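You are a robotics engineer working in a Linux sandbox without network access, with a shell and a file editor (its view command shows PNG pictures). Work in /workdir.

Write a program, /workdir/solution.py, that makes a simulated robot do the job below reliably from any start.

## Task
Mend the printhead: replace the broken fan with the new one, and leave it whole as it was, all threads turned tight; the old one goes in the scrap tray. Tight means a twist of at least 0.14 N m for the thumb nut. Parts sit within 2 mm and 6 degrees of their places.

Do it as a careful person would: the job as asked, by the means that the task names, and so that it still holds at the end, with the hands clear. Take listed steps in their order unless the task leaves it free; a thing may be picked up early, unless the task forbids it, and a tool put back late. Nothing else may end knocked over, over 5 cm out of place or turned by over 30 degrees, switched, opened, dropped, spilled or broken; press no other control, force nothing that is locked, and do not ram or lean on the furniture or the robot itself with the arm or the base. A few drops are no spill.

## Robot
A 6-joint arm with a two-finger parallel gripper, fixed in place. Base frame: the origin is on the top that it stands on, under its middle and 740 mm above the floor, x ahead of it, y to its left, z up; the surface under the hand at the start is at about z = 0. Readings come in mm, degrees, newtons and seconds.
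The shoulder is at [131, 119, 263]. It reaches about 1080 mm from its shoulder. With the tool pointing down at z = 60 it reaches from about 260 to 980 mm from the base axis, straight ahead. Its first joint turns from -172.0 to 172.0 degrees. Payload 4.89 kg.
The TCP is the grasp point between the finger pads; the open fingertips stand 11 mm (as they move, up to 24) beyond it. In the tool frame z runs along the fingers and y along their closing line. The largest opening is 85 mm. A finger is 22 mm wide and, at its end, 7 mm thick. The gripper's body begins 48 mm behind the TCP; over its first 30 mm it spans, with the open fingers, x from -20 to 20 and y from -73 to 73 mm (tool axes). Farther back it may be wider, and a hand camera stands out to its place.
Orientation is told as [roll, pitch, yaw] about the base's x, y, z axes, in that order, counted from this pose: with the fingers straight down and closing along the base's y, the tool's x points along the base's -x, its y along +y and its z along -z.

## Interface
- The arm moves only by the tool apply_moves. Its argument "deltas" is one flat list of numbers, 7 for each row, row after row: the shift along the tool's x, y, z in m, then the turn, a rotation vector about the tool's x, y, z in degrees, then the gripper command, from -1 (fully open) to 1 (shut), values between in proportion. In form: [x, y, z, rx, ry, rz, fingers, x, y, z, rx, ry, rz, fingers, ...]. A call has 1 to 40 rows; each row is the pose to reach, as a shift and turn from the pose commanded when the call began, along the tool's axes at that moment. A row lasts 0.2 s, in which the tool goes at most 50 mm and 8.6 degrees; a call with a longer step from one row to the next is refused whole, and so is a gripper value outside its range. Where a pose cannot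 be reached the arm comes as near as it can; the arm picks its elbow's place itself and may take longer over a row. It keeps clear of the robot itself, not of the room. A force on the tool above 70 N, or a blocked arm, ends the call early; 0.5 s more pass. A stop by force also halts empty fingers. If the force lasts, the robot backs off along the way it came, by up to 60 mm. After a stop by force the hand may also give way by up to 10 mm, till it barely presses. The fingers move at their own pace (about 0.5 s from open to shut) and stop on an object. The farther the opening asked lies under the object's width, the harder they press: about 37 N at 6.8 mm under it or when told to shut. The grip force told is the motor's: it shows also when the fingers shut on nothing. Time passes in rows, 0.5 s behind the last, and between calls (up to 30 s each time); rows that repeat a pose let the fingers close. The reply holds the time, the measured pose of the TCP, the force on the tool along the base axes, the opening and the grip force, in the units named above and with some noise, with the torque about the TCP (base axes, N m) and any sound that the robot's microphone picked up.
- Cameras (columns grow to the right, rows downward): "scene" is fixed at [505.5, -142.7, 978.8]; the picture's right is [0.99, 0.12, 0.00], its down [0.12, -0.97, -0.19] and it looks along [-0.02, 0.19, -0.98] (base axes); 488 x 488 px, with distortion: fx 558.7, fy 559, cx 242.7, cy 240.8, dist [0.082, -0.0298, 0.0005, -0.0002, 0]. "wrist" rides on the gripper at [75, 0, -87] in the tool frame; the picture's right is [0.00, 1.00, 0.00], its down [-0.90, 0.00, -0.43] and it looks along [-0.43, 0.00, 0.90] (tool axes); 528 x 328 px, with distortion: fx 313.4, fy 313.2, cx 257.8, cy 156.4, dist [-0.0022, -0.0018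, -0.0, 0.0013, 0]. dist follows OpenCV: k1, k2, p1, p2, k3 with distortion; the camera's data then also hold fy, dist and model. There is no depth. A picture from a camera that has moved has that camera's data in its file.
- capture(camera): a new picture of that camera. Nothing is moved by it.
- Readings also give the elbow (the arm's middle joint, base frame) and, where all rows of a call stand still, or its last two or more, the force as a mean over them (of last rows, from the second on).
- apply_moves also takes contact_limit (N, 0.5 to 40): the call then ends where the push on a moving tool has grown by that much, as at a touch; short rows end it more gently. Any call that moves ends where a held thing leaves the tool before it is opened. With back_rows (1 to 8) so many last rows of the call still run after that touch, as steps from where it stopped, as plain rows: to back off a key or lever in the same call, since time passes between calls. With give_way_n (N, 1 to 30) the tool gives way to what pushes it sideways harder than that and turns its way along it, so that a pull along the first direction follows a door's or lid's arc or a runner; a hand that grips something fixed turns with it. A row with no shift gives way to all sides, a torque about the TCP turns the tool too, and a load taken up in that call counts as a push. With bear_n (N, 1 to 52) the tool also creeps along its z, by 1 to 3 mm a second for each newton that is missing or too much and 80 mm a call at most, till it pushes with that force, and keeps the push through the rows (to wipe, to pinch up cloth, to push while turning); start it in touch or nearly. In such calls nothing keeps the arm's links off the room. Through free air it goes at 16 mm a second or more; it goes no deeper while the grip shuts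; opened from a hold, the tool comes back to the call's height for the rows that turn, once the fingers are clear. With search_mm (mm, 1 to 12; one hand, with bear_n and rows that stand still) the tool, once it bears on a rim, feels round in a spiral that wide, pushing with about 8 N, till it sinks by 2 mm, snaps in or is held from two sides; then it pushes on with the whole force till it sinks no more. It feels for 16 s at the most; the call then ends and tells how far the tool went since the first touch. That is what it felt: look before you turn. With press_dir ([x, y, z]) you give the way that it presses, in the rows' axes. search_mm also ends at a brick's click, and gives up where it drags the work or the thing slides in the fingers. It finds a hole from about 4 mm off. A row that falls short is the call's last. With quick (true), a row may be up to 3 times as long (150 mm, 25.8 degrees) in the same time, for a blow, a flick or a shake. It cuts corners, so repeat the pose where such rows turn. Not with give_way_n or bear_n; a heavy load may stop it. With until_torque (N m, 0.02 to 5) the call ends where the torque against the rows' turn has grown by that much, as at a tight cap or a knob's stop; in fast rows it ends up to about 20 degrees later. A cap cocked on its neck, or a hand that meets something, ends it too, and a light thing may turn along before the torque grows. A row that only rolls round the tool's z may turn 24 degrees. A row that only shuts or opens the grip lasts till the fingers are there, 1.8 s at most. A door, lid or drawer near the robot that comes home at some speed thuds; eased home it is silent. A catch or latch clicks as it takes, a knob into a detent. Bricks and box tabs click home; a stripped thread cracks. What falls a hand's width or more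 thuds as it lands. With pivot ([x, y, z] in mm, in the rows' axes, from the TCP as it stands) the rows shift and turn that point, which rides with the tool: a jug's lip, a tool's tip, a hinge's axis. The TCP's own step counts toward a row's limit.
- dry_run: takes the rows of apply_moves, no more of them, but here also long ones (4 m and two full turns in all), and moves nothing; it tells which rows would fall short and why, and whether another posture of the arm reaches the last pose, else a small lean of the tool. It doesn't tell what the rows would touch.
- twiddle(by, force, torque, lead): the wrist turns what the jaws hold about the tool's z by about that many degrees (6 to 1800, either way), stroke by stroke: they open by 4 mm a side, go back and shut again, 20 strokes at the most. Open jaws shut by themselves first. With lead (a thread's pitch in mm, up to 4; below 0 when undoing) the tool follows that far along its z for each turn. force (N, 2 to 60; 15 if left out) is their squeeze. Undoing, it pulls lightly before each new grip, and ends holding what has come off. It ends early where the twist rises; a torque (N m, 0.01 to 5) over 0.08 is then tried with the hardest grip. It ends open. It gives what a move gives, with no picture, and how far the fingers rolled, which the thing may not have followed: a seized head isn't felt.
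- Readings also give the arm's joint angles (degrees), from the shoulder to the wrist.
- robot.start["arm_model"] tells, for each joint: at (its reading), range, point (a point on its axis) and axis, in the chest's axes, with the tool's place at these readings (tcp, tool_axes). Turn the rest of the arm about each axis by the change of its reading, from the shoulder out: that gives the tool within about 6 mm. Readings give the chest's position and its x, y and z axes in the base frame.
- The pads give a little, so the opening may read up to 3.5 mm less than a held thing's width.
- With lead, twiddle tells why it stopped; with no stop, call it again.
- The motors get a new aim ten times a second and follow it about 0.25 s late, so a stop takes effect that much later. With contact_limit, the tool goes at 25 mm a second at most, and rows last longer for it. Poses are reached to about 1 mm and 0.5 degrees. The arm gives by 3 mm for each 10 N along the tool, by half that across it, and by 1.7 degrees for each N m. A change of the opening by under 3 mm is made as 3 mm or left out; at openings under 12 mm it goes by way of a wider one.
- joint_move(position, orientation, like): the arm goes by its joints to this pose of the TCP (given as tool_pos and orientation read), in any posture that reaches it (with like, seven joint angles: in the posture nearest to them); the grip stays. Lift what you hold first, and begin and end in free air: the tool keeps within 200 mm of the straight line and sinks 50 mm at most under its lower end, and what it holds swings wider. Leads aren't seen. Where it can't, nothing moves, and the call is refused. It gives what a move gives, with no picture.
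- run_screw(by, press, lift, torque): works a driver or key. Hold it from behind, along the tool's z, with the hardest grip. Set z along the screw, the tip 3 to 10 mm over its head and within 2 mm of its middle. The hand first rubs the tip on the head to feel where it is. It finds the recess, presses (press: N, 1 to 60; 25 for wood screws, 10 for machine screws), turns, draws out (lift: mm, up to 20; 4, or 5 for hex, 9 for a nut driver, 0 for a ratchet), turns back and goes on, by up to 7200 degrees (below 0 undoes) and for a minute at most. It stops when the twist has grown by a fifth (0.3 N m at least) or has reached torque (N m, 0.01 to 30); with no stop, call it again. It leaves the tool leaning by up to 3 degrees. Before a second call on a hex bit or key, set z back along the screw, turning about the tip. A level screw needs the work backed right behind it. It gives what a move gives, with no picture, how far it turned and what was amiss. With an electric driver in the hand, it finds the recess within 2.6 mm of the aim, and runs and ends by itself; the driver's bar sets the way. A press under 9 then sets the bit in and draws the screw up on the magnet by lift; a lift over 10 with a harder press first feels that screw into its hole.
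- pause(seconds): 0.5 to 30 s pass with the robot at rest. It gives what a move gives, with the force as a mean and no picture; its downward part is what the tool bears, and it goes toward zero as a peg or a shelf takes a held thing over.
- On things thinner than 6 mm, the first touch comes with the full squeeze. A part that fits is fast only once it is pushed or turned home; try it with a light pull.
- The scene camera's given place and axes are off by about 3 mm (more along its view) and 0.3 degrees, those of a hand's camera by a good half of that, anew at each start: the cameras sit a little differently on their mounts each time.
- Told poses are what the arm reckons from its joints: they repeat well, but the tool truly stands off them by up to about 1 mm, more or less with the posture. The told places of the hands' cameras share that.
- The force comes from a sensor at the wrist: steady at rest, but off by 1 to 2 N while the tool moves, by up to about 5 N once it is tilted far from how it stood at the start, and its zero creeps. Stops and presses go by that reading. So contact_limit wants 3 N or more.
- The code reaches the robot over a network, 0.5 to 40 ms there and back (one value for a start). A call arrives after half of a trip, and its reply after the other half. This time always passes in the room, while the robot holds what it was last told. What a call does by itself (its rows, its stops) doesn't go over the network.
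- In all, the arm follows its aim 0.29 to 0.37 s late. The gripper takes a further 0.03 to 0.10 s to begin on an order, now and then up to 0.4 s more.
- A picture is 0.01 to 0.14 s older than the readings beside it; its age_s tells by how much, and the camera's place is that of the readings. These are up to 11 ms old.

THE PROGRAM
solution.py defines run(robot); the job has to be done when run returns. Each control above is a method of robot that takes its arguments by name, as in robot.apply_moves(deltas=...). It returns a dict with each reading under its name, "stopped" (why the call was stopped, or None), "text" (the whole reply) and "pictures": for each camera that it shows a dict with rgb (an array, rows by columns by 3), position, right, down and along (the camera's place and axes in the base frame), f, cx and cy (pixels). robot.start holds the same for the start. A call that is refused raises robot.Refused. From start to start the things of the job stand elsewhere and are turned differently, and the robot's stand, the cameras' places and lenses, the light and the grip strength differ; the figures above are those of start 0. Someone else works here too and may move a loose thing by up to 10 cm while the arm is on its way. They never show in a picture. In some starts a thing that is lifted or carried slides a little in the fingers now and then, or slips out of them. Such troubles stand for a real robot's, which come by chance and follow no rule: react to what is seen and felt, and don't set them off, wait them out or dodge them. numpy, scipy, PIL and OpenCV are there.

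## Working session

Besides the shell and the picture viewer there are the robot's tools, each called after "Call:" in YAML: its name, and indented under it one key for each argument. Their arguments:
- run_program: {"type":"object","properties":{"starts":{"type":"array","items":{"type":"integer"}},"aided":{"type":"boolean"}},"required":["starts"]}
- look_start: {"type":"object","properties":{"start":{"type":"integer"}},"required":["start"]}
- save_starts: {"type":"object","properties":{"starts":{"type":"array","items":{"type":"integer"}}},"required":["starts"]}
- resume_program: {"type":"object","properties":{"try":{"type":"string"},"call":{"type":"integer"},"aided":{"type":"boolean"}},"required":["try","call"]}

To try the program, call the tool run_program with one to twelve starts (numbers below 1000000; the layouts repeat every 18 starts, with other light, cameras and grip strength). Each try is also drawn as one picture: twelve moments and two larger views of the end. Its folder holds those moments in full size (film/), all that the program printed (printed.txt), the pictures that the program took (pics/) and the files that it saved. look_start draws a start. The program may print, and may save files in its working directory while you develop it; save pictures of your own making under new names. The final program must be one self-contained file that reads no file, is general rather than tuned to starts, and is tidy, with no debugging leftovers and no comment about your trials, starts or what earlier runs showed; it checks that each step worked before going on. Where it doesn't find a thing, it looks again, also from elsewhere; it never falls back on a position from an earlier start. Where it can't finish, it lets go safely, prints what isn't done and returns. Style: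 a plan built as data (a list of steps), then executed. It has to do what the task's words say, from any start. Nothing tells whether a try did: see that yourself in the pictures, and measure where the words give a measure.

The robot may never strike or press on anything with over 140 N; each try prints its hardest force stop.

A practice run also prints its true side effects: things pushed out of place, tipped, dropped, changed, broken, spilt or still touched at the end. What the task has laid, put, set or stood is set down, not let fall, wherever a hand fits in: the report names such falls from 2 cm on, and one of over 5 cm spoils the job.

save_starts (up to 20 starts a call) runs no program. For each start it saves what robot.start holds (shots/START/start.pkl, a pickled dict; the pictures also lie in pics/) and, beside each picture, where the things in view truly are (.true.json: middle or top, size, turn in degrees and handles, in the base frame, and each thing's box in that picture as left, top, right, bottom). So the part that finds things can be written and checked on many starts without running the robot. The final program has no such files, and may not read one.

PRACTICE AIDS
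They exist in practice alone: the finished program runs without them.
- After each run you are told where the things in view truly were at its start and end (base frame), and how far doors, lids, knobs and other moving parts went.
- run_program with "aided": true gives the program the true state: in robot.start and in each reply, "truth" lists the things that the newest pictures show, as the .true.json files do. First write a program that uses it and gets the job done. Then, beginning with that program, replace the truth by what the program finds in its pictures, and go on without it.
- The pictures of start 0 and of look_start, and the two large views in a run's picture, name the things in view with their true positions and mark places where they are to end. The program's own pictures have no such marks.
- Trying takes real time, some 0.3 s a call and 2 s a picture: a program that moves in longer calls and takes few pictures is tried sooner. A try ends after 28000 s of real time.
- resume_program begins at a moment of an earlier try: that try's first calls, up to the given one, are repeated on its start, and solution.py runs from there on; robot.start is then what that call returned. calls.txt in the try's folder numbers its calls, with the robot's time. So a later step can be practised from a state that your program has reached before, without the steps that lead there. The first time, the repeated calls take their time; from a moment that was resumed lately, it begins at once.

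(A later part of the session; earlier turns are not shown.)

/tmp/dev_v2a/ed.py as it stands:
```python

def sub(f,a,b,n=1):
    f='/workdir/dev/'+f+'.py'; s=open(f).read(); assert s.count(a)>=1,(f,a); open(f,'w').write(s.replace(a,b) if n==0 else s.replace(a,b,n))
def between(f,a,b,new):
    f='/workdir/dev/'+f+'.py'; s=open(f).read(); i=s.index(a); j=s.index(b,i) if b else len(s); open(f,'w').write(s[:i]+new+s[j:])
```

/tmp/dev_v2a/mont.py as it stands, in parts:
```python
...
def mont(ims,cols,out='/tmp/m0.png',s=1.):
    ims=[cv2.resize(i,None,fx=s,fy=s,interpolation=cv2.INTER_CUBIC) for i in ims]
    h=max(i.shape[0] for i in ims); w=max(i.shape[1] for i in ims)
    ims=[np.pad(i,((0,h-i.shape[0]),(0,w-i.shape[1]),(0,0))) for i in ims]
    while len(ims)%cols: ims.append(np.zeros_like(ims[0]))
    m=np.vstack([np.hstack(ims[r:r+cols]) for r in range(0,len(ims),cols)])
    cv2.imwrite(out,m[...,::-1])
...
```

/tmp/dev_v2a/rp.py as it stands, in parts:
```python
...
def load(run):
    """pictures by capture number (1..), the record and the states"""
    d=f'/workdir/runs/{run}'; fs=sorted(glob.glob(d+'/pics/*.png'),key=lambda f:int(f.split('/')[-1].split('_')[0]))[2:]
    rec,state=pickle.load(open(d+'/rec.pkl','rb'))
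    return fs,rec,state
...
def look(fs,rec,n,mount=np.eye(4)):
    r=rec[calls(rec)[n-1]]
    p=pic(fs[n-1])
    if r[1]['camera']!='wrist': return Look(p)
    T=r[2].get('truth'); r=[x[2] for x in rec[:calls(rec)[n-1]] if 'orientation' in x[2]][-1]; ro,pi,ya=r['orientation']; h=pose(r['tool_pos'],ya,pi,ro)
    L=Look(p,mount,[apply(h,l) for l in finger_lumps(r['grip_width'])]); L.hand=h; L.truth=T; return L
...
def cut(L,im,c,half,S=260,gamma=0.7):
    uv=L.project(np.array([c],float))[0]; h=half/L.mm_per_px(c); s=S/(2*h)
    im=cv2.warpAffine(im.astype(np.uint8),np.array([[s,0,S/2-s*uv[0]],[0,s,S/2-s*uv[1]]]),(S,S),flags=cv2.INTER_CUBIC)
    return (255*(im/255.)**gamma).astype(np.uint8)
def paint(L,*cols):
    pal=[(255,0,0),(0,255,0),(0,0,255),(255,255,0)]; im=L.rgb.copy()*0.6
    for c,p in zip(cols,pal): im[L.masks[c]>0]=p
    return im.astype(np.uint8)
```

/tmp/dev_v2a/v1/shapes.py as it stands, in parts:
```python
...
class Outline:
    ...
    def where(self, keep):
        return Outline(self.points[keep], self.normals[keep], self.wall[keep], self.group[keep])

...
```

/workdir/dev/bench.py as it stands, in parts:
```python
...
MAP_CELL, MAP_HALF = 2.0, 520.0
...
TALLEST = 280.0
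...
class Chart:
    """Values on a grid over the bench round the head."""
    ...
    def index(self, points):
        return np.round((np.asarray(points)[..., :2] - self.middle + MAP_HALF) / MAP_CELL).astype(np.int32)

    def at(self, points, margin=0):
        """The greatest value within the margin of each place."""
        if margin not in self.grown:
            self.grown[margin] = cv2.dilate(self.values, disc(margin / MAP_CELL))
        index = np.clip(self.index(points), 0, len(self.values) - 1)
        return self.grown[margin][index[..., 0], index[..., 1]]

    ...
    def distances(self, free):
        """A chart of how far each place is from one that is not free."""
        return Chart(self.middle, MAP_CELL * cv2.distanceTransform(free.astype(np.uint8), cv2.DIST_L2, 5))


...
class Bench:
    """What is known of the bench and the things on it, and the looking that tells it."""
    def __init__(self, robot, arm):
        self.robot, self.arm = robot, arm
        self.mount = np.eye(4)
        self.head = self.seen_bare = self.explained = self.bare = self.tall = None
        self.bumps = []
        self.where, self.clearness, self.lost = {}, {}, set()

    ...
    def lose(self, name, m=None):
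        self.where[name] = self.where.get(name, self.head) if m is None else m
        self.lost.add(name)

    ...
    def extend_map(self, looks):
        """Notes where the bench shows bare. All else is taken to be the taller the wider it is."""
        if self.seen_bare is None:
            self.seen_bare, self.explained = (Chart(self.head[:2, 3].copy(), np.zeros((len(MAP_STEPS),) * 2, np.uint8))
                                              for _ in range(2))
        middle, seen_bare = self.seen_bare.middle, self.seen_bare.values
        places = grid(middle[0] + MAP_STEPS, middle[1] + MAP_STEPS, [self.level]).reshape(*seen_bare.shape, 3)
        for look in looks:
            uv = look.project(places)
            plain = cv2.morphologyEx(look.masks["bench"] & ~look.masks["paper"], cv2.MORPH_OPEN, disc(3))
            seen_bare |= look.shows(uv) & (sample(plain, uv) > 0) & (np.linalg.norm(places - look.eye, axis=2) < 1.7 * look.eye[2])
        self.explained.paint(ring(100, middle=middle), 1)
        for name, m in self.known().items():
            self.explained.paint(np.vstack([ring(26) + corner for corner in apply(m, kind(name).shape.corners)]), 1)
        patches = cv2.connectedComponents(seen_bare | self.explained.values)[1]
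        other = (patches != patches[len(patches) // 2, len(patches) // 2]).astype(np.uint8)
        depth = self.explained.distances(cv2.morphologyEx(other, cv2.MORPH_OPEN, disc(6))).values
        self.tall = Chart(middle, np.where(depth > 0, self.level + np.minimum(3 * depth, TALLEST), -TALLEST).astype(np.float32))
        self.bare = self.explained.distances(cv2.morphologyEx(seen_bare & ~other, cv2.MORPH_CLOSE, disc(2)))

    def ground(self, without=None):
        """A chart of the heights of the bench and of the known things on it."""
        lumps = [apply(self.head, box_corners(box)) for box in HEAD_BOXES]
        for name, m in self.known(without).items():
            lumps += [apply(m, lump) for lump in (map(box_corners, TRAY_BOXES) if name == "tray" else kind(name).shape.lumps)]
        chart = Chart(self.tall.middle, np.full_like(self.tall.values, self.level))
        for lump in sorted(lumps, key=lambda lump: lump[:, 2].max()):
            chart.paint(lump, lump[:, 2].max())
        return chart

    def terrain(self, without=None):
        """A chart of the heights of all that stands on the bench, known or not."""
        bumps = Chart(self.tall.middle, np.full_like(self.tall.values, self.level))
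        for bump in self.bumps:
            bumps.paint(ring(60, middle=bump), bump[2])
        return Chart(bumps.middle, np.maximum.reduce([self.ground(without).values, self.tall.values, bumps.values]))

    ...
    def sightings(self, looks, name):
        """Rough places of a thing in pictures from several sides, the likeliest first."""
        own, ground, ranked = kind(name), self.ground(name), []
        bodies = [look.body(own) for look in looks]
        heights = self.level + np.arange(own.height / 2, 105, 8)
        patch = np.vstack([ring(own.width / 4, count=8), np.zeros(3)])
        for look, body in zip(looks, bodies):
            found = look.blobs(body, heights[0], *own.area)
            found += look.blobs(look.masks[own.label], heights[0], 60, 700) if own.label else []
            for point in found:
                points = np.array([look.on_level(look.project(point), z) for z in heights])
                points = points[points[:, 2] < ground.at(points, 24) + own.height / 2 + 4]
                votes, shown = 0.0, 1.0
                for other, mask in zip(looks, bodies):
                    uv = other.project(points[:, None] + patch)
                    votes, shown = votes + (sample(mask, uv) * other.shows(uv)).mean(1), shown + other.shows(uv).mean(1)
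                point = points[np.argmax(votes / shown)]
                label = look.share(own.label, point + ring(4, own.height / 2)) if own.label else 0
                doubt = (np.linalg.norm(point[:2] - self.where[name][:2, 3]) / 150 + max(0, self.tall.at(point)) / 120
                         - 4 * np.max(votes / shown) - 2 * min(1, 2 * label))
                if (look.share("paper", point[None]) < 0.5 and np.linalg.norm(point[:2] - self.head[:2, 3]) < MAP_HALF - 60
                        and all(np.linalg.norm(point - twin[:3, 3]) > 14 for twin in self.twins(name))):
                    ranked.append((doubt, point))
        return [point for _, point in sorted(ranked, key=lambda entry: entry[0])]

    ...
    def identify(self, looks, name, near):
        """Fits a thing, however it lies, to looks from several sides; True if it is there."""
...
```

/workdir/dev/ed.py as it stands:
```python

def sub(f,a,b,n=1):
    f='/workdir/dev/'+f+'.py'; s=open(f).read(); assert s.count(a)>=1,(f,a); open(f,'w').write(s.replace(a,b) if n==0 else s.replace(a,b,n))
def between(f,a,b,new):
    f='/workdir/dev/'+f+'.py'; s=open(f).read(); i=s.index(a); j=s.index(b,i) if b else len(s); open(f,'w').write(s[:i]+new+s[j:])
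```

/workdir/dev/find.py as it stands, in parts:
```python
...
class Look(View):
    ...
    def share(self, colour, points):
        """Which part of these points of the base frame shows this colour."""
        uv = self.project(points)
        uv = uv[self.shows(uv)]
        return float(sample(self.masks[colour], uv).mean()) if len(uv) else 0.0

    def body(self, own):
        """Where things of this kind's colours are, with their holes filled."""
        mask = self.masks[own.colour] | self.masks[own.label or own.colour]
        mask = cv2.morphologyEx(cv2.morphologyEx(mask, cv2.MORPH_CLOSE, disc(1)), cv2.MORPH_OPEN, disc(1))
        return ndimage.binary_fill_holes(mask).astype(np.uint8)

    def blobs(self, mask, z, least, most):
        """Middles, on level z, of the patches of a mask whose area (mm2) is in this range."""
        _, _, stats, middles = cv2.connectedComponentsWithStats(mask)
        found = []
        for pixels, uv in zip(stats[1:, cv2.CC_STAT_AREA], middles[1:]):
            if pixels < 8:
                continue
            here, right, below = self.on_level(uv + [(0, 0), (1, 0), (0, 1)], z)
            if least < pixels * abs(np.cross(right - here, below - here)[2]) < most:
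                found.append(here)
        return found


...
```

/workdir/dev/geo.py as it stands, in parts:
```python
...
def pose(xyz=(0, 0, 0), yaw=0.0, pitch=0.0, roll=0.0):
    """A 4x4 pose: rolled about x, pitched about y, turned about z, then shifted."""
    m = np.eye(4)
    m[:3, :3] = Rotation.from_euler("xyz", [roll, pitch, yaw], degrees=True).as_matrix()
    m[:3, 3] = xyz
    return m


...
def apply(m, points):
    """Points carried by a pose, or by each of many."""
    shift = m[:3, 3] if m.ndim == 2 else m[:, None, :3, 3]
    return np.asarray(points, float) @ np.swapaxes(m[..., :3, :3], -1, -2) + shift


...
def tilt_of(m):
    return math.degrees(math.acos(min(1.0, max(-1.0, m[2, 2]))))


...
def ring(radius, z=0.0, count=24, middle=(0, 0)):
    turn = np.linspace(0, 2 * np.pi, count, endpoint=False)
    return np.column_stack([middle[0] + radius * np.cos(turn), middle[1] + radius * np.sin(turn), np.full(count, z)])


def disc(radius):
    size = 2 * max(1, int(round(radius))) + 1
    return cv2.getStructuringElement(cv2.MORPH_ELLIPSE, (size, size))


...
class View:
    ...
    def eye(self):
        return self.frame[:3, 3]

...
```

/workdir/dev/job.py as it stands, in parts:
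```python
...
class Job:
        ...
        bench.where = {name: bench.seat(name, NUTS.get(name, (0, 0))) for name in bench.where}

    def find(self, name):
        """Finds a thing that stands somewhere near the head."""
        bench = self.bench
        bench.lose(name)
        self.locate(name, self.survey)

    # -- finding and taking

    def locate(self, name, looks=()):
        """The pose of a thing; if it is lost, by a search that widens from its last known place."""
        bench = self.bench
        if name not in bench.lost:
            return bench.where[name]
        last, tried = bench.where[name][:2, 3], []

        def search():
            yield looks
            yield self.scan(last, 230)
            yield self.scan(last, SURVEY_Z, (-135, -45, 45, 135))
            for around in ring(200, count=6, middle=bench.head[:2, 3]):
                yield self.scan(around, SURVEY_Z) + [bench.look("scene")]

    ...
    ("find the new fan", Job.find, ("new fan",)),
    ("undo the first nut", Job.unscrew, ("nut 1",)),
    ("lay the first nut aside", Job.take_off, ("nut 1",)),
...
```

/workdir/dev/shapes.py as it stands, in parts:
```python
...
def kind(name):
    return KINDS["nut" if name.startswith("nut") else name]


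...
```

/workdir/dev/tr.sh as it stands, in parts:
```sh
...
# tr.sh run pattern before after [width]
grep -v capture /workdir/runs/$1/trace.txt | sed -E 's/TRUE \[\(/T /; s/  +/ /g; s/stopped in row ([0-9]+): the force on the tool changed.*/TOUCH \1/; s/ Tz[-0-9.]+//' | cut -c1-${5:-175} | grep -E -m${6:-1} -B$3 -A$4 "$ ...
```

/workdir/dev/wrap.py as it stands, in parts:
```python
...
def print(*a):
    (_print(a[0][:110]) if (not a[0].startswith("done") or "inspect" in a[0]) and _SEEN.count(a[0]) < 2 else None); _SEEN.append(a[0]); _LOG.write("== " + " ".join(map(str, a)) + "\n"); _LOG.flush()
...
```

```bash
cd /workdir; grep -v capture runs/020_start19/trace.txt | awk '/INJECT drop of old fan/{f=1} f' | grep -vE " dry " | sed -E 's/TRUE \[\(/T /; s/  +/ /g; s/ Tz[-0-9.]+//' | grep -E "^==|#|stopped|F\[[^]]*[0-9][0-9]\.[0-9][],]" | cut -c1-170 | head -30; python3 - <<'E'
import pickle
for run in ('020_start19','019_start20'):
    rec,st=pickle.load(open(f'/workdir/runs/{run}/rec.pkl','rb')); last=None; prev=None
    for i,(n,kw,r) in enumerate(rec):
        if 'tool_pos' in r: prev=(i+1,r['tool_pos'],r['orientation'],r['joint angles'])
        for t in r.get('truth',[]):
            if t['name']=='leaflet':
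                if last and t['centre']!=last[0]: print(run,'leaflet moved between call',last[1],'and',i+1,last[0],t['centre'],t['size'],t['yaw'])
                last=(t['centre'],i+1)
E
```

```text
== put the broken fan in the scrap tray: the part slipped out of the fingers
 # identify old fan [591.04 169.7 58.24] yaw 2.9 tilt 76.2 merit 0.10 T [557.0, 160.0, 25.0], 69.0, 56)]
 # identify old fan [590.66 169.67 58.53] yaw -3.0 tilt 77.0 merit 0.09 T [557.0, 160.0, 25.0], 69.0, 56)]
 # identify old fan [401.35 167.22 29.08] yaw -153.4 tilt 82.5 merit 0.30 T [557.0, 160.0, 25.0], 69.0, 56)]
 # identify old fan [406.26 163.07 18.27] yaw -144.6 tilt 159.0 merit 0.20 T [557.0, 160.0, 25.0], 69.0, 56)]
 # identify old fan [399.27 173.46 25.05] yaw 109.8 tilt 108.5 merit 0.19 T [557.0, 160.0, 25.0], 69.0, 56)]
 # identify old fan [372.99 306.88 47.66] yaw -9.8 tilt 106.4 merit 0.12 T [557.0, 160.0, 25.0], 69.0, 56)]
 # identify old fan [404.61 172.56 24.79] yaw -17.2 tilt 107.4 merit 0.25 T [557.0, 160.0, 25.0], 69.0, 56)]
 # identify old fan [406.46 173.99 24.76] yaw -20.8 tilt 110.9 merit 0.27 T [557.0, 160.0, 25.0], 69.0, 56)]
 # identify old fan [373.94 298.15 23.78] yaw 46.5 tilt 105.9 merit 0.17 T [557.0, 160.0, 25.0], 69.0, 56)]
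 # identify old fan [ 48.79 131.35 28.01] yaw 21.5 tilt 79.4 merit 0.36 T [557.0, 160.0, 25.0], 69.0, 56)]
 # identify old fan [682.5 507.94 39.93] yaw 179.1 tilt 95.8 merit 0.28 T [557.0, 160.0, 25.0], 69.0, 56)]
 # identify old fan [624.16 164.93 27.12] yaw -153.7 tilt 30.3 merit 0.03 T [557.0, 160.0, 25.0], 69.0, 56)]
 # identify old fan [408.73 158.2 26.14] yaw 124.0 tilt 112.2 merit 0.29 T [557.0, 160.0, 25.0], 69.0, 56)]
 # identify old fan [408.85 158.69 28.01] yaw 126.8 tilt 112.1 merit 0.29 T [557.0, 160.0, 25.0], 69.0, 56)]
 # identify old fan [689.16 500.77 28.77] yaw 10.4 tilt 93.7 merit 0.34 T [557.0, 160.0, 25.0], 69.0, 56)]
 # identify old fan [643.37 153.9 38.61] yaw -15.9 tilt 39.1 merit 0.04 T [557.0, 160.0, 25.0], 69.0, 56)]
 # identify old fan [273.84 481.59 33.72] yaw -163.7 tilt 98.8 merit 0.28 T [557.0, 160.0, 25.0], 69.0, 56)]
 # identify old fan [407.12 174.15 26.44] yaw -7.9 tilt 113.0 merit 0.30 T [557.0, 160.0, 25.0], 69.0, 56)]
 # identify old fan [409.86 173.88 24.73] yaw 0.0 tilt 111.0 merit 0.36 T [557.0, 160.0, 25.0], 69.0, 56)]
 # identify old fan [ 60.77 145.6 28.21] yaw 9.5 tilt 57.0 merit 0.28 T [557.0, 160.0, 25.0], 69.0, 56)]
== put the broken fan in the scrap tray: the old fan is nowhere to be seen
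 # identify old fan [591.38 173.94 52.89] yaw -0.6 tilt 76.6 merit 0.10 T [557.0, 160.0, 25.0], 69.0, 56)]
 # identify old fan [402.63 172.35 17.49] yaw -2.9 tilt 83.9 merit 0.25 T [557.0, 160.0, 25.0], 69.0, 56)]
 # identify old fan [406.14 172.49 27.3 ] yaw -13.4 tilt 108.7 merit 0.20 T [557.0, 160.0, 25.0], 69.0, 56)]
 # identify old fan [401.33 162.86 43.88] yaw -45.0 tilt 87.2 merit 0.15 T [557.0, 160.0, 25.0], 69.0, 56)]
 # identify old fan [404.19 175.12 19.84] yaw -24.9 tilt 109.9 merit 0.25 T [557.0, 160.0, 25.0], 69.0, 56)]
 # identify old fan [372.71 280.22 8.12] yaw 44.4 tilt 175.3 merit 0.37 T [557.0, 160.0, 25.0], 69.0, 56)]
 # identify old fan [632.65 202.09 55.44] yaw -174.5 tilt 76.5 merit 0.08 T [557.0, 160.0, 25.0], 69.0, 56)]
 # identify old fan [408.17 173.88 25.24] yaw -0.3 tilt 111.3 merit 0.36 T [557.0, 160.0, 25.0], 69.0, 56)]
020_start19 leaflet moved between call 1068 and 1069 [482.0, 446.0, 133.0] [485.0, 461.0, 133.0] [420.0, 193.0, 265.0] 8.0
020_start19 leaflet moved between call 1072 and 1073 [485.0, 461.0, 133.0] [485.0, 462.0, 133.0] [420.0, 193.0, 265.0] 9.0
020_start19 leaflet moved between call 1175 and 1176 [485.0, 462.0, 133.0] [479.0, 471.0, 133.0] [420.0, 193.0, 265.0] 6.0
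020_start19 leaflet moved between call 1179 and 1180 [479.0, 471.0, 133.0] [469.0, 486.0, 133.0] [420.0, 193.0, 265.0] 2.0
020_start19 leaflet moved between call 1486 and 1487 [469.0, 486.0, 133.0] [408.0, 473.0, 133.0] [420.0, 193.0, 265.0] 3.0
020_start19 leaflet moved between call 1490 and 1491 [408.0, 473.0, 133.0] [374.0, 446.0, 133.0] [420.0, 193.0, 265.0] -1.0
020_start19 leaflet moved between call 1494 and 1495 [374.0, 446.0, 133.0] [266.0, 409.0, 158.0] [420.0, 193.0, 265.0] -6.0
020_start19 leaflet moved between call 1495 and 1496 [266.0, 409.0, 158.0] [284.0, 425.0, 140.0] [420.0, 193.0, 265.0] -6.0
020_start19 leaflet moved between call 1745 and 1746 [284.0, 425.0, 140.0] [318.0, 506.0, 136.0] [420.0, 193.0, 265.0] 26.0
020_start19 leaflet moved between call 1749 and 1750 [318.0, 506.0, 136.0] [325.0, 517.0, 133.0] [420.0, 193.0, 265.0] 32.0
020_start19 leaflet moved between call 1770 and 1771 [325.0, 517.0, 133.0] [310.0, 530.0, 133.0] [420.0, 193.0, 265.0] 26.0
020_start19 leaflet moved between call 1778 and 1779 [310.0, 530.0, 133.0] [310.0, 532.0, 133.0] [420.0, 193.0, 265.0] 25.0
019_start20 leaflet moved between call 1403 and 1404 [414.0, -479.0, 133.0] [415.0, -479.0, 133.0] [420.0, 193.0, 265.0] -99.0
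019_start20 leaflet moved between call 1447 and 1448 [415.0, -479.0, 133.0] [416.0, -478.0, 133.0] [420.0, 193.0, 265.0] -99.0
019_start20 leaflet moved between call 1456 and 1457 [416.0, -478.0, 133.0] [418.0, -480.0, 133.0] [420.0, 193.0, 265.0] -99.0
019_start20 leaflet moved between call 1549 and 1550 [418.0, -480.0, 133.0] [420.0, -481.0, 133.0] [420.0, 193.0, 265.0] -98.0
```

View /workdir/runs/020_start19/film.png

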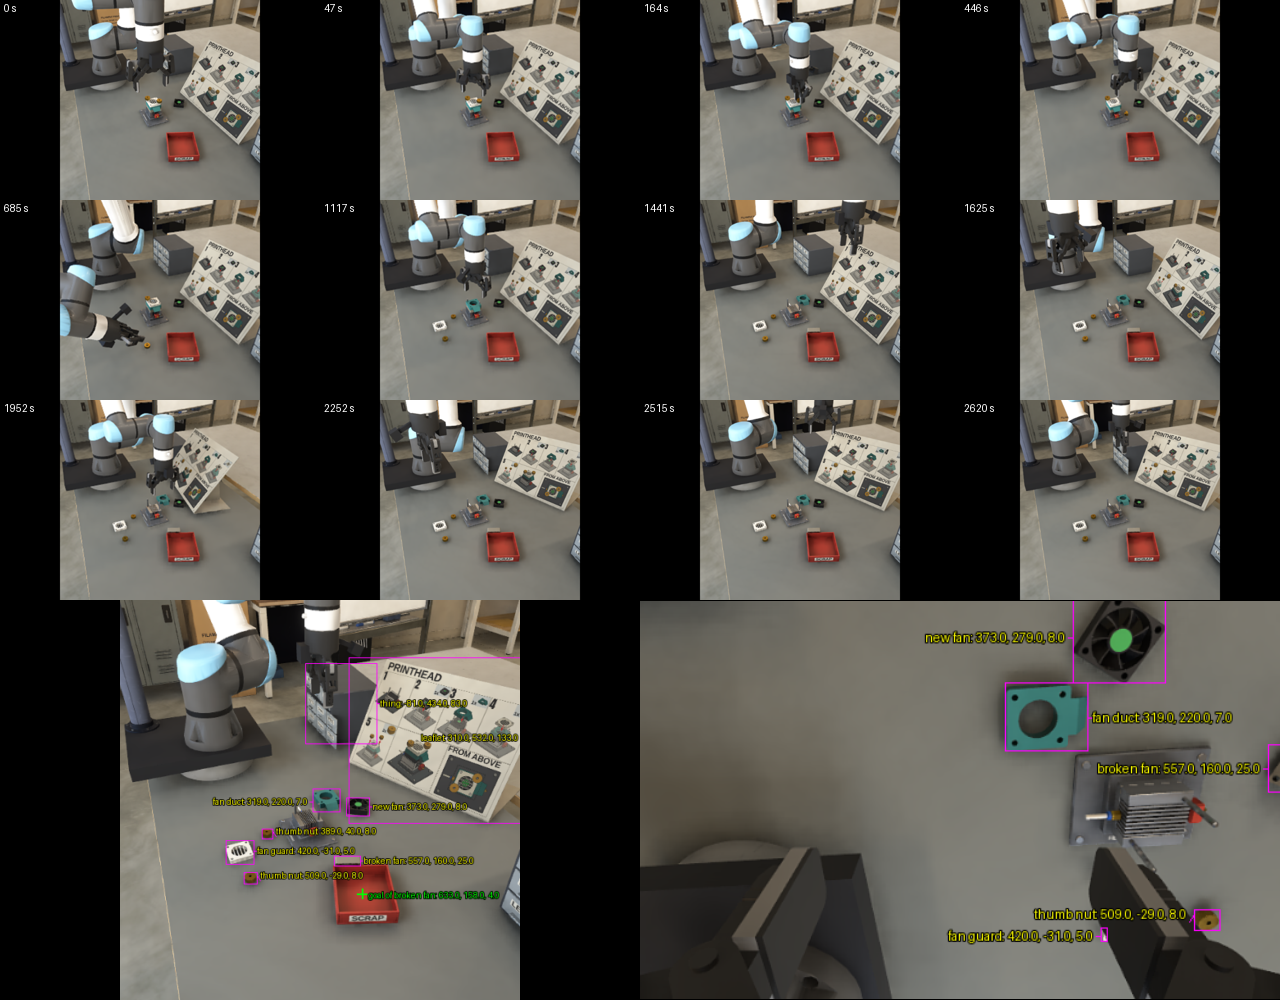

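```bash
cd /workdir/dev; awk '/INJECT drop of old fan/{f=1} f' ../runs/020_start19/trace.txt | grep -m7 -E "capture|INJECT"; cat > a.py <<'E'
from rp import *
import re
fs,rec,st=load('020_start19'); s=st['put the broken fan in the scrap tray']
t=open('/workdir/runs/020_start19/trace.txt').read(); n0=int(re.search(r'pic (\d+)',t[t.index('INJECT drop of old fan'):]).group(1))
ims=[];b=[]
for n in range(n0,n0+6):
    L=look(fs,rec,n,s['mount']); ims.append(cut(L,L.rgb,(557,160,25),70,200,0.9)); b.append(cut(L,paint(L,'tan','red','bench','black'),(557,160,25),70,200,1))
mont(ims+b,6)
E
python3 a.py
```

```text
851 INJECT drop of old fan at [575.3, 152.6, 62.5]
856 capture wrist pic 160
860 capture wrist pic 161
864 capture wrist pic 162
868 capture wrist pic 163
872 capture wrist pic 164
876 capture wrist pic 165
```

View /tmp/m0.png

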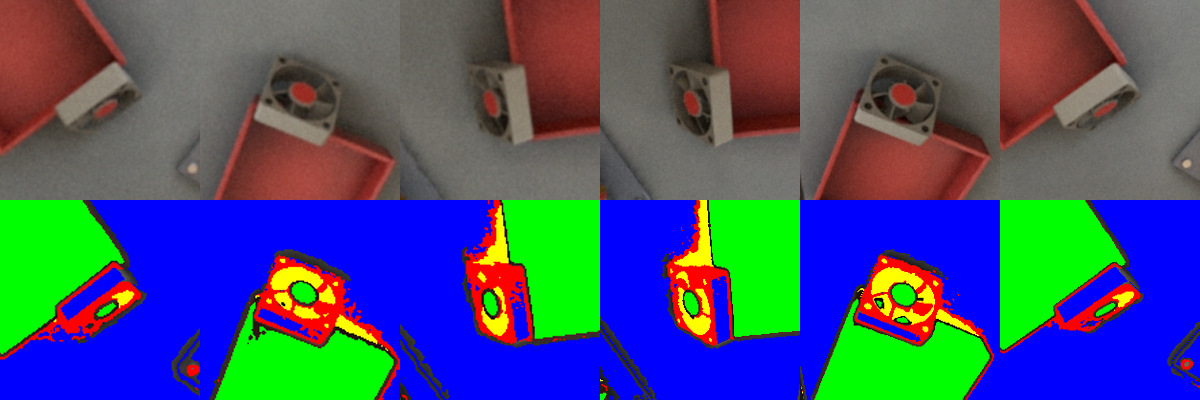

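```bash
cd /workdir/dev; cat > p1.py <<'E'
from ed import *
between('find','    def body(self','    def blobs','''    def body(self, own):
        """Where things of this kind's colour are, with their labels and holes filled in."""
        mask = self.masks[own.colour]
        if own.label:
            _, patches, stats, _ = cv2.connectedComponentsWithStats(self.masks[own.label])
            large = stats[:, cv2.CC_STAT_AREA] * (self.eye[2] / self.focal[0]) ** 2 > 2500
            mask = (mask | self.masks[own.label]) & ~cv2.dilate(large[patches] * self.masks[own.label], disc(2))
        mask = cv2.morphologyEx(cv2.morphologyEx(mask, cv2.MORPH_CLOSE, disc(1)), cv2.MORPH_OPEN, disc(1))
        return ndimage.binary_fill_holes(mask).astype(np.uint8)

''')
between('bench','''        other = (patches !=''','''    def ground(''','''        other = cv2.morphologyEx((patches != patches[len(patches) // 2, len(patches) // 2]).astype(np.uint8), cv2.MORPH_OPEN, disc(6))
        other |= self.fixtures
        self.wide = cv2.morphologyEx(other, cv2.MORPH_OPEN, disc(20))
        height = np.maximum(3 * self.explained.distances(other).values,
                            2.5 * self.wide * (np.linalg.norm(places[..., :2] - middle, axis=2) - 200))
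        self.tall = Chart(middle, np.where(other, self.level + np.minimum(height, TALLEST), -TALLEST).astype(np.float32))
        self.bare = self.explained.distances(cv2.morphologyEx(seen_bare & ~other, cv2.MORPH_CLOSE, disc(2)))

''')
sub('bench','''All else is taken to be the taller the wider it is."""''','''All else is taken to be the taller the wider and farther off it is."""''')
sub('bench','''self.head = self.seen_bare = self.explained = self.bare = self.tall = None
''','''self.head = self.seen_bare = self.explained = self.bare = self.tall = self.wide = None
        self.fixtures = 0
''')
sub('bench','''                if (look.share("paper", point[None]) < 0.5 and np.linalg.norm(point[:2] - self.head[:2, 3]) < MAP_HALF - 60
''','''                if (look.share("paper", point[None]) < 0.5 and np.linalg.norm(point[:2] - self.head[:2, 3]) < MAP_HALF - 60
                        and fixtures.at(point) < 40
''')
sub('bench','''        patch = np.vstack([ring(own.width / 4''','''        fixtures = ground.distances(np.zeros_like(self.wide) | self.fixtures)
        patch = np.vstack([ring(own.width / 4''')
sub('job','''    # -- finding and taking
''','''    def note_fixtures(self):
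        """What is still wide and unexplained on the map is no part of the job, and stays an obstacle."""
        self.bench.fixtures = self.bench.wide

    # -- finding and taking
''')
sub('job','''    ("undo the first nut"''','''    ("note what else stands on the bench", Job.note_fixtures, ()),
    ("undo the first nut"''')
E
python3 p1.py; cat > a.py <<'E'
from rp import *
import re,time
fs,rec,st=load('020_start19'); s=st['put the broken fan in the scrap tray']
b=Bench(None,None); b.head=s['head']; b.where=dict(s['where']); b.mount=s['mount']
t=time.time(); b.extend_map([look(fs,rec,n,b.mount) for n in range(2,16)]); print(time.time()-t); b.fixtures=b.wide
b.lose('old fan',pose((575,152,40)))
builtins.note=lambda *a:print(a[2][0][:3,3],tilt_of(a[2][0]),a[2][1])
Ls=[look(fs,rec,n,b.mount) for n in (160,161,162)]
P=b.sightings(Ls,'old fan'); print(np.array(P[:5]))
b.identify([look(fs,rec,n,b.mount) for n in (163,164,165)],'old fan',P[0])
t=b.terrain(); im=np.dstack([np.where(t.values > b.level + 1, np.clip(t.values*0.8 + 30, 0, 255), 0),np.clip(b.bare.values * 4, 0, 160), np.clip(b.bare.values * 4, 0, 160)]).astype(np.uint8)
L=pose((482,446,0),5); cv2.polylines(im,[t.index(apply(L,[(-210,-96,0),(210,-96,0),(210,96,0),(-210,96,0)]))[:,::-1].copy()],True,(255,255,0))
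mont([im[::-1,::-1]]+[cut(L,255*np.dstack([L.body(kind('old fan'))]*3),(557,160,25),120,260,1) for L in Ls[:2]],3,s=0.8)
E
python3 a.py
```

```text
1.1216800212860107
[[555.   162.76   7.4 ]
 [546.43 157.72   7.4 ]
 [552.9  160.12  39.4 ]
 [560.46 174.45   7.4 ]
 [557.16 173.76   7.4 ]]
[556.35 159.96  25.08] 56.7774871830722 0.751947820186615
```

View /tmp/m0.png

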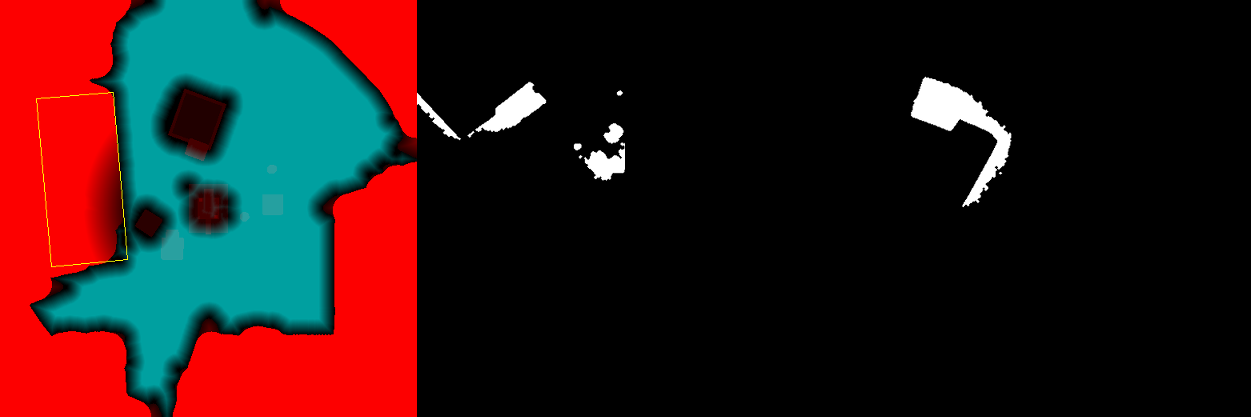

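```bash
cd /workdir; grep -E "^==|INJECT|# (grasp|ident|spot|confirm)" runs/020_start19/trace.txt | sed -E 's/TRUE \[\(/T /; s/  +/ /g; s/, \(\[390.0, 110.0, 91.0\], 0.0, 0\)\]//' | cut -c1-150 | awk '/INJECT drop of nut 1/{f=1} /done: lay the first/{f=0} f' | head -56
```

```text
113 INJECT drop of nut 1 at [429.1, 170.4, 125.4]
== undo the first nut: the part slipped out of the fingers
== done: undo the first nut
 # identify nut 1 [426.32 184.85 11.2 ] yaw 55.3 tilt 92.3 merit 0.71 T [427.0, 184.0, 11.0], 175.0, 92)
 # grasp nut 1 [-19.75 -11.4 2.5 23.51 -87.75 23.51] 22 14.00 15.03 T [427.0, 184.0, 11.0], 175.0, 92)
 # confirm nut 1 [426.51 185. 11.41] yaw 55.7 tilt 92.6 merit 0.34 T [427.0, 184.0, 11.0], 175.0, 92)
== lay the first nut aside: the nut 1 is not where it was
 # identify nut 1 [426.33 185.15 11.47] yaw 81.2 tilt 92.0 merit 0.72 T [427.0, 184.0, 11.0], 175.0, 92)
 # grasp nut 1 [-22.8 0. 2.5 0. -90. 0. ] 22 14.00 14.75 T [427.0, 184.0, 11.0], 175.0, 92)
 # confirm nut 1 [426.35 184.95 11.46] yaw 81.7 tilt 92.1 merit 0.40 T [427.0, 184.0, 11.0], 175.0, 92)
== lay the first nut aside: the nut 1 is not where it was
 # identify nut 1 [426.38 185.1 11.72] yaw 82.3 tilt 91.7 merit 0.73 T [427.0, 184.0, 11.0], 175.0, 92)
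 # grasp nut 1 [-22.8 0. 2.5 0. -90. 0. ] 22 14.00 14.75 T [427.0, 184.0, 11.0], 175.0, 92)
 # confirm nut 1 [426.51 185.03 11.7 ] yaw 82.8 tilt 92.1 merit 0.32 T [427.0, 184.0, 11.0], 175.0, 92)
== lay the first nut aside: the nut 1 is not where it was
 # identify nut 1 [426.51 184.91 11.58] yaw 177.5 tilt 92.0 merit 0.65 T [427.0, 184.0, 11.0], 175.0, 92)
 # grasp nut 1 [ 0. 22.8 2.5 -69.28 -69.28 -69.28] 22 14.00 15.28 T [427.0, 184.0, 11.0], 175.0, 92)
 # confirm nut 1 [427.01 185.05 10.75] yaw 164.8 tilt 96.0 merit 0.38 T [427.0, 184.0, 11.0], 175.0, 92)
== lay the first nut aside: the nut 1 is not where it was
 # identify nut 1 [426.24 184.86 11.42] yaw 153.1 tilt 92.0 merit 0.68 T [427.0, 184.0, 11.0], 175.0, 92)
 # grasp nut 1 [ -5.9 22.02 2.5 -58.11 -75.73 -58.11] 22 14.00 14.87 T [427.0, 184.0, 11.0], 175.0, 92)
 # confirm nut 1 [426.24 184.53 11.83] yaw 153.2 tilt 92.3 merit 0.39 T [427.0, 184.0, 11.0], 175.0, 92)
== lay the first nut aside: the nut 1 is not where it was
 # identify nut 1 [426.43 184.95 11.69] yaw 58.2 tilt 92.4 merit 0.68 T [427.0, 184.0, 11.0], 175.0, 92)
 # grasp nut 1 [-21.69 -5.81 6.46 10.47 -79.51 12.48] 22 14.17 15.22 T [427.0, 184.0, 11.0], 175.0, 92)
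 # confirm nut 1 [426.31 184.79 13.99] yaw 57.0 tilt 90.2 merit 0.78 T [427.0, 184.0, 11.0], 175.0, 92)
 # spot [487.86 249.13 40.07] 2.27
341 INJECT drop of nut 1 at [440.3, 206.9, 84.7]
== lay the first nut aside: the part slipped out of the fingers
 # identify nut 1 [431.39 190.61 11.51] yaw 62.9 tilt 89.4 merit 0.68 T [432.0, 190.0, 11.0], 152.0, 90)
 # grasp nut 1 [-22.8 0. 2.5 0. -90. 0. ] 22 14.00 14.73 T [432.0, 190.0, 11.0], 152.0, 90)
 # confirm nut 1 [430.88 189.66 12.09] yaw 63.2 tilt 90.2 merit 0.86 T [432.0, 190.0, 11.0], 152.0, 90)
 # spot [520.66 22.84 33.6 ] 3.20
400 INJECT drop of nut 1 at [453.9, 149.3, 130.8]
== lay the first nut aside: the part slipped out of the fingers
 # identify nut 1 [568.13 204.23 11.75] yaw 149.5 tilt 89.5 merit 0.82 T [568.0, 204.0, 11.0], 32.0, 90)
 # grasp nut 1 [-11.99 20.77 10.57 -61.82 35.69 107.07] 22 16.71 35.16 T [568.0, 204.0, 11.0], 32.0, 90)
 # confirm nut 1 [564.17 206.59 13.28] yaw 142.9 tilt 91.6 merit 0.86 T [568.0, 204.0, 11.0], 32.0, 90)
 # grasp nut 1 [-11.4 19.75 7.5 -90.73 52.38 90.73] 22 14.64 18.08 T [568.0, 204.0, 11.0], 32.0, 90)
 # confirm nut 1 [564.28 204.72 14.04] yaw 142.1 tilt 91.5 merit 0.88 T [568.0, 204.0, 11.0], 32.0, 90)
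 # grasp nut 1 [-11.4 19.75 7.5 -90.73 52.38 90.73] 22 14.64 18.04 T [568.0, 204.0, 11.0], 32.0, 90)
== lay the first nut aside: the hand met something on its way down
 # grasp nut 1 [-18.69 10.79 11.38 -99.53 26.67 118.62] 22 14.81 18.77 T [568.0, 204.0, 11.0], 32.0, 90)
 # confirm nut 1 [565.51 206.08 14.36] yaw 142.8 tilt 91.8 merit 0.87 T [568.0, 204.0, 11.0], 32.0, 90)
 # spot [520.6 275.56 32.52] 2.54
== lay the first nut aside: the part slipped out of the fingers
 # identify nut 1 [562.06 172.23 7.72] yaw -12.1 tilt 179.0 merit 0.73 T [562.0, 171.0, 8.0], 158.0, 180)
 # grasp nut 1 [ 4.83 1.29 -18.3 23.49 -178.46 0. ] 22 21.93 25.67 T [562.0, 171.0, 8.0], 158.0, 180)
 # confirm nut 1 [560.58 172.16 9.86] yaw -21.7 tilt 177.3 merit 0.79 T [562.0, 171.0, 8.0], 158.0, 180)
 # spot [564.81 38.82 25.74] 2.52
 # confirm nut 1 [570.57 40.84 8.97] yaw 11.1 tilt 177.5 merit 0.75 TRUE []
 # grasp nut 1 [ 4.09 -15.25 -17.27 111.75 -85.75 52.11] 22 16.88 17.72 TRUE []
 # confirm nut 1 [571.53 39.81 8.83] yaw 123.3 tilt 178.1 merit 0.81 TRUE []
 # spot [565.52 57.44 27.04] 1.28
528 INJECT drop of nut 1 at [571.3, 37.6, 74.5]
== lay the first nut aside: the part slipped out of the fingers
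```

```bash
cd /workdir; ls; ls dev; wc -l dev/*.py | tail -30; cat dev/build.py
```

```text
dev
pics
runs
shots
solution.py
start0
a.py
arm.py
b.py
base0.py
base1.py
bench.py
build.py
c.py
crop.py
e1.py
e2.py
ed.py
exp.py
find.py
geo.py
grasp.py
job.py
mont.py
p1.py
rect.py
rp.py
shapes.py
slides.py
t1.py
t2.py
t3.py
tr.sh
v1
wrap.py
    13 dev/a.py
   178 dev/arm.py
     9 dev/b.py
    31 dev/base0.py
    45 dev/base1.py
   231 dev/bench.py
    14 dev/build.py
     9 dev/c.py
     9 dev/crop.py
    35 dev/e1.py
    50 dev/e2.py
     5 dev/ed.py
    27 dev/exp.py
   288 dev/find.py
   161 dev/geo.py
    77 dev/grasp.py
   639 dev/job.py
    18 dev/mont.py
    41 dev/p1.py
    16 dev/rect.py
    34 dev/rp.py
   136 dev/shapes.py
    15 dev/slides.py
    33 dev/t1.py
    24 dev/t2.py
    26 dev/t3.py
    65 dev/wrap.py
  2229 total
import sys,re
parts=[open('/workdir/dev/geo.py').read()]
for n in ('shapes','find','arm','bench','grasp','job'):
    parts.append(open(f'/workdir/dev/{n}.py').read().split('#--\n',1)[1])
s='\n\n'.join(parts)
if 'final' in sys.argv:
    s=re.sub(r'^ *note\(.*\)\n','',s,flags=re.M)
else:
    s+=open('/workdir/dev/wrap.py').read()
if 'stop' in sys.argv: s=s.replace('_STOP = False','_STOP = True')
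for a in sys.argv:
    if a.startswith('drop='): s=s.replace('_DROP = 0','_DROP = '+a[5:])
open('/workdir/solution.py','w').write(s)
compile(s,'solution.py','exec'); print(len(s.splitlines()),'lines')
```

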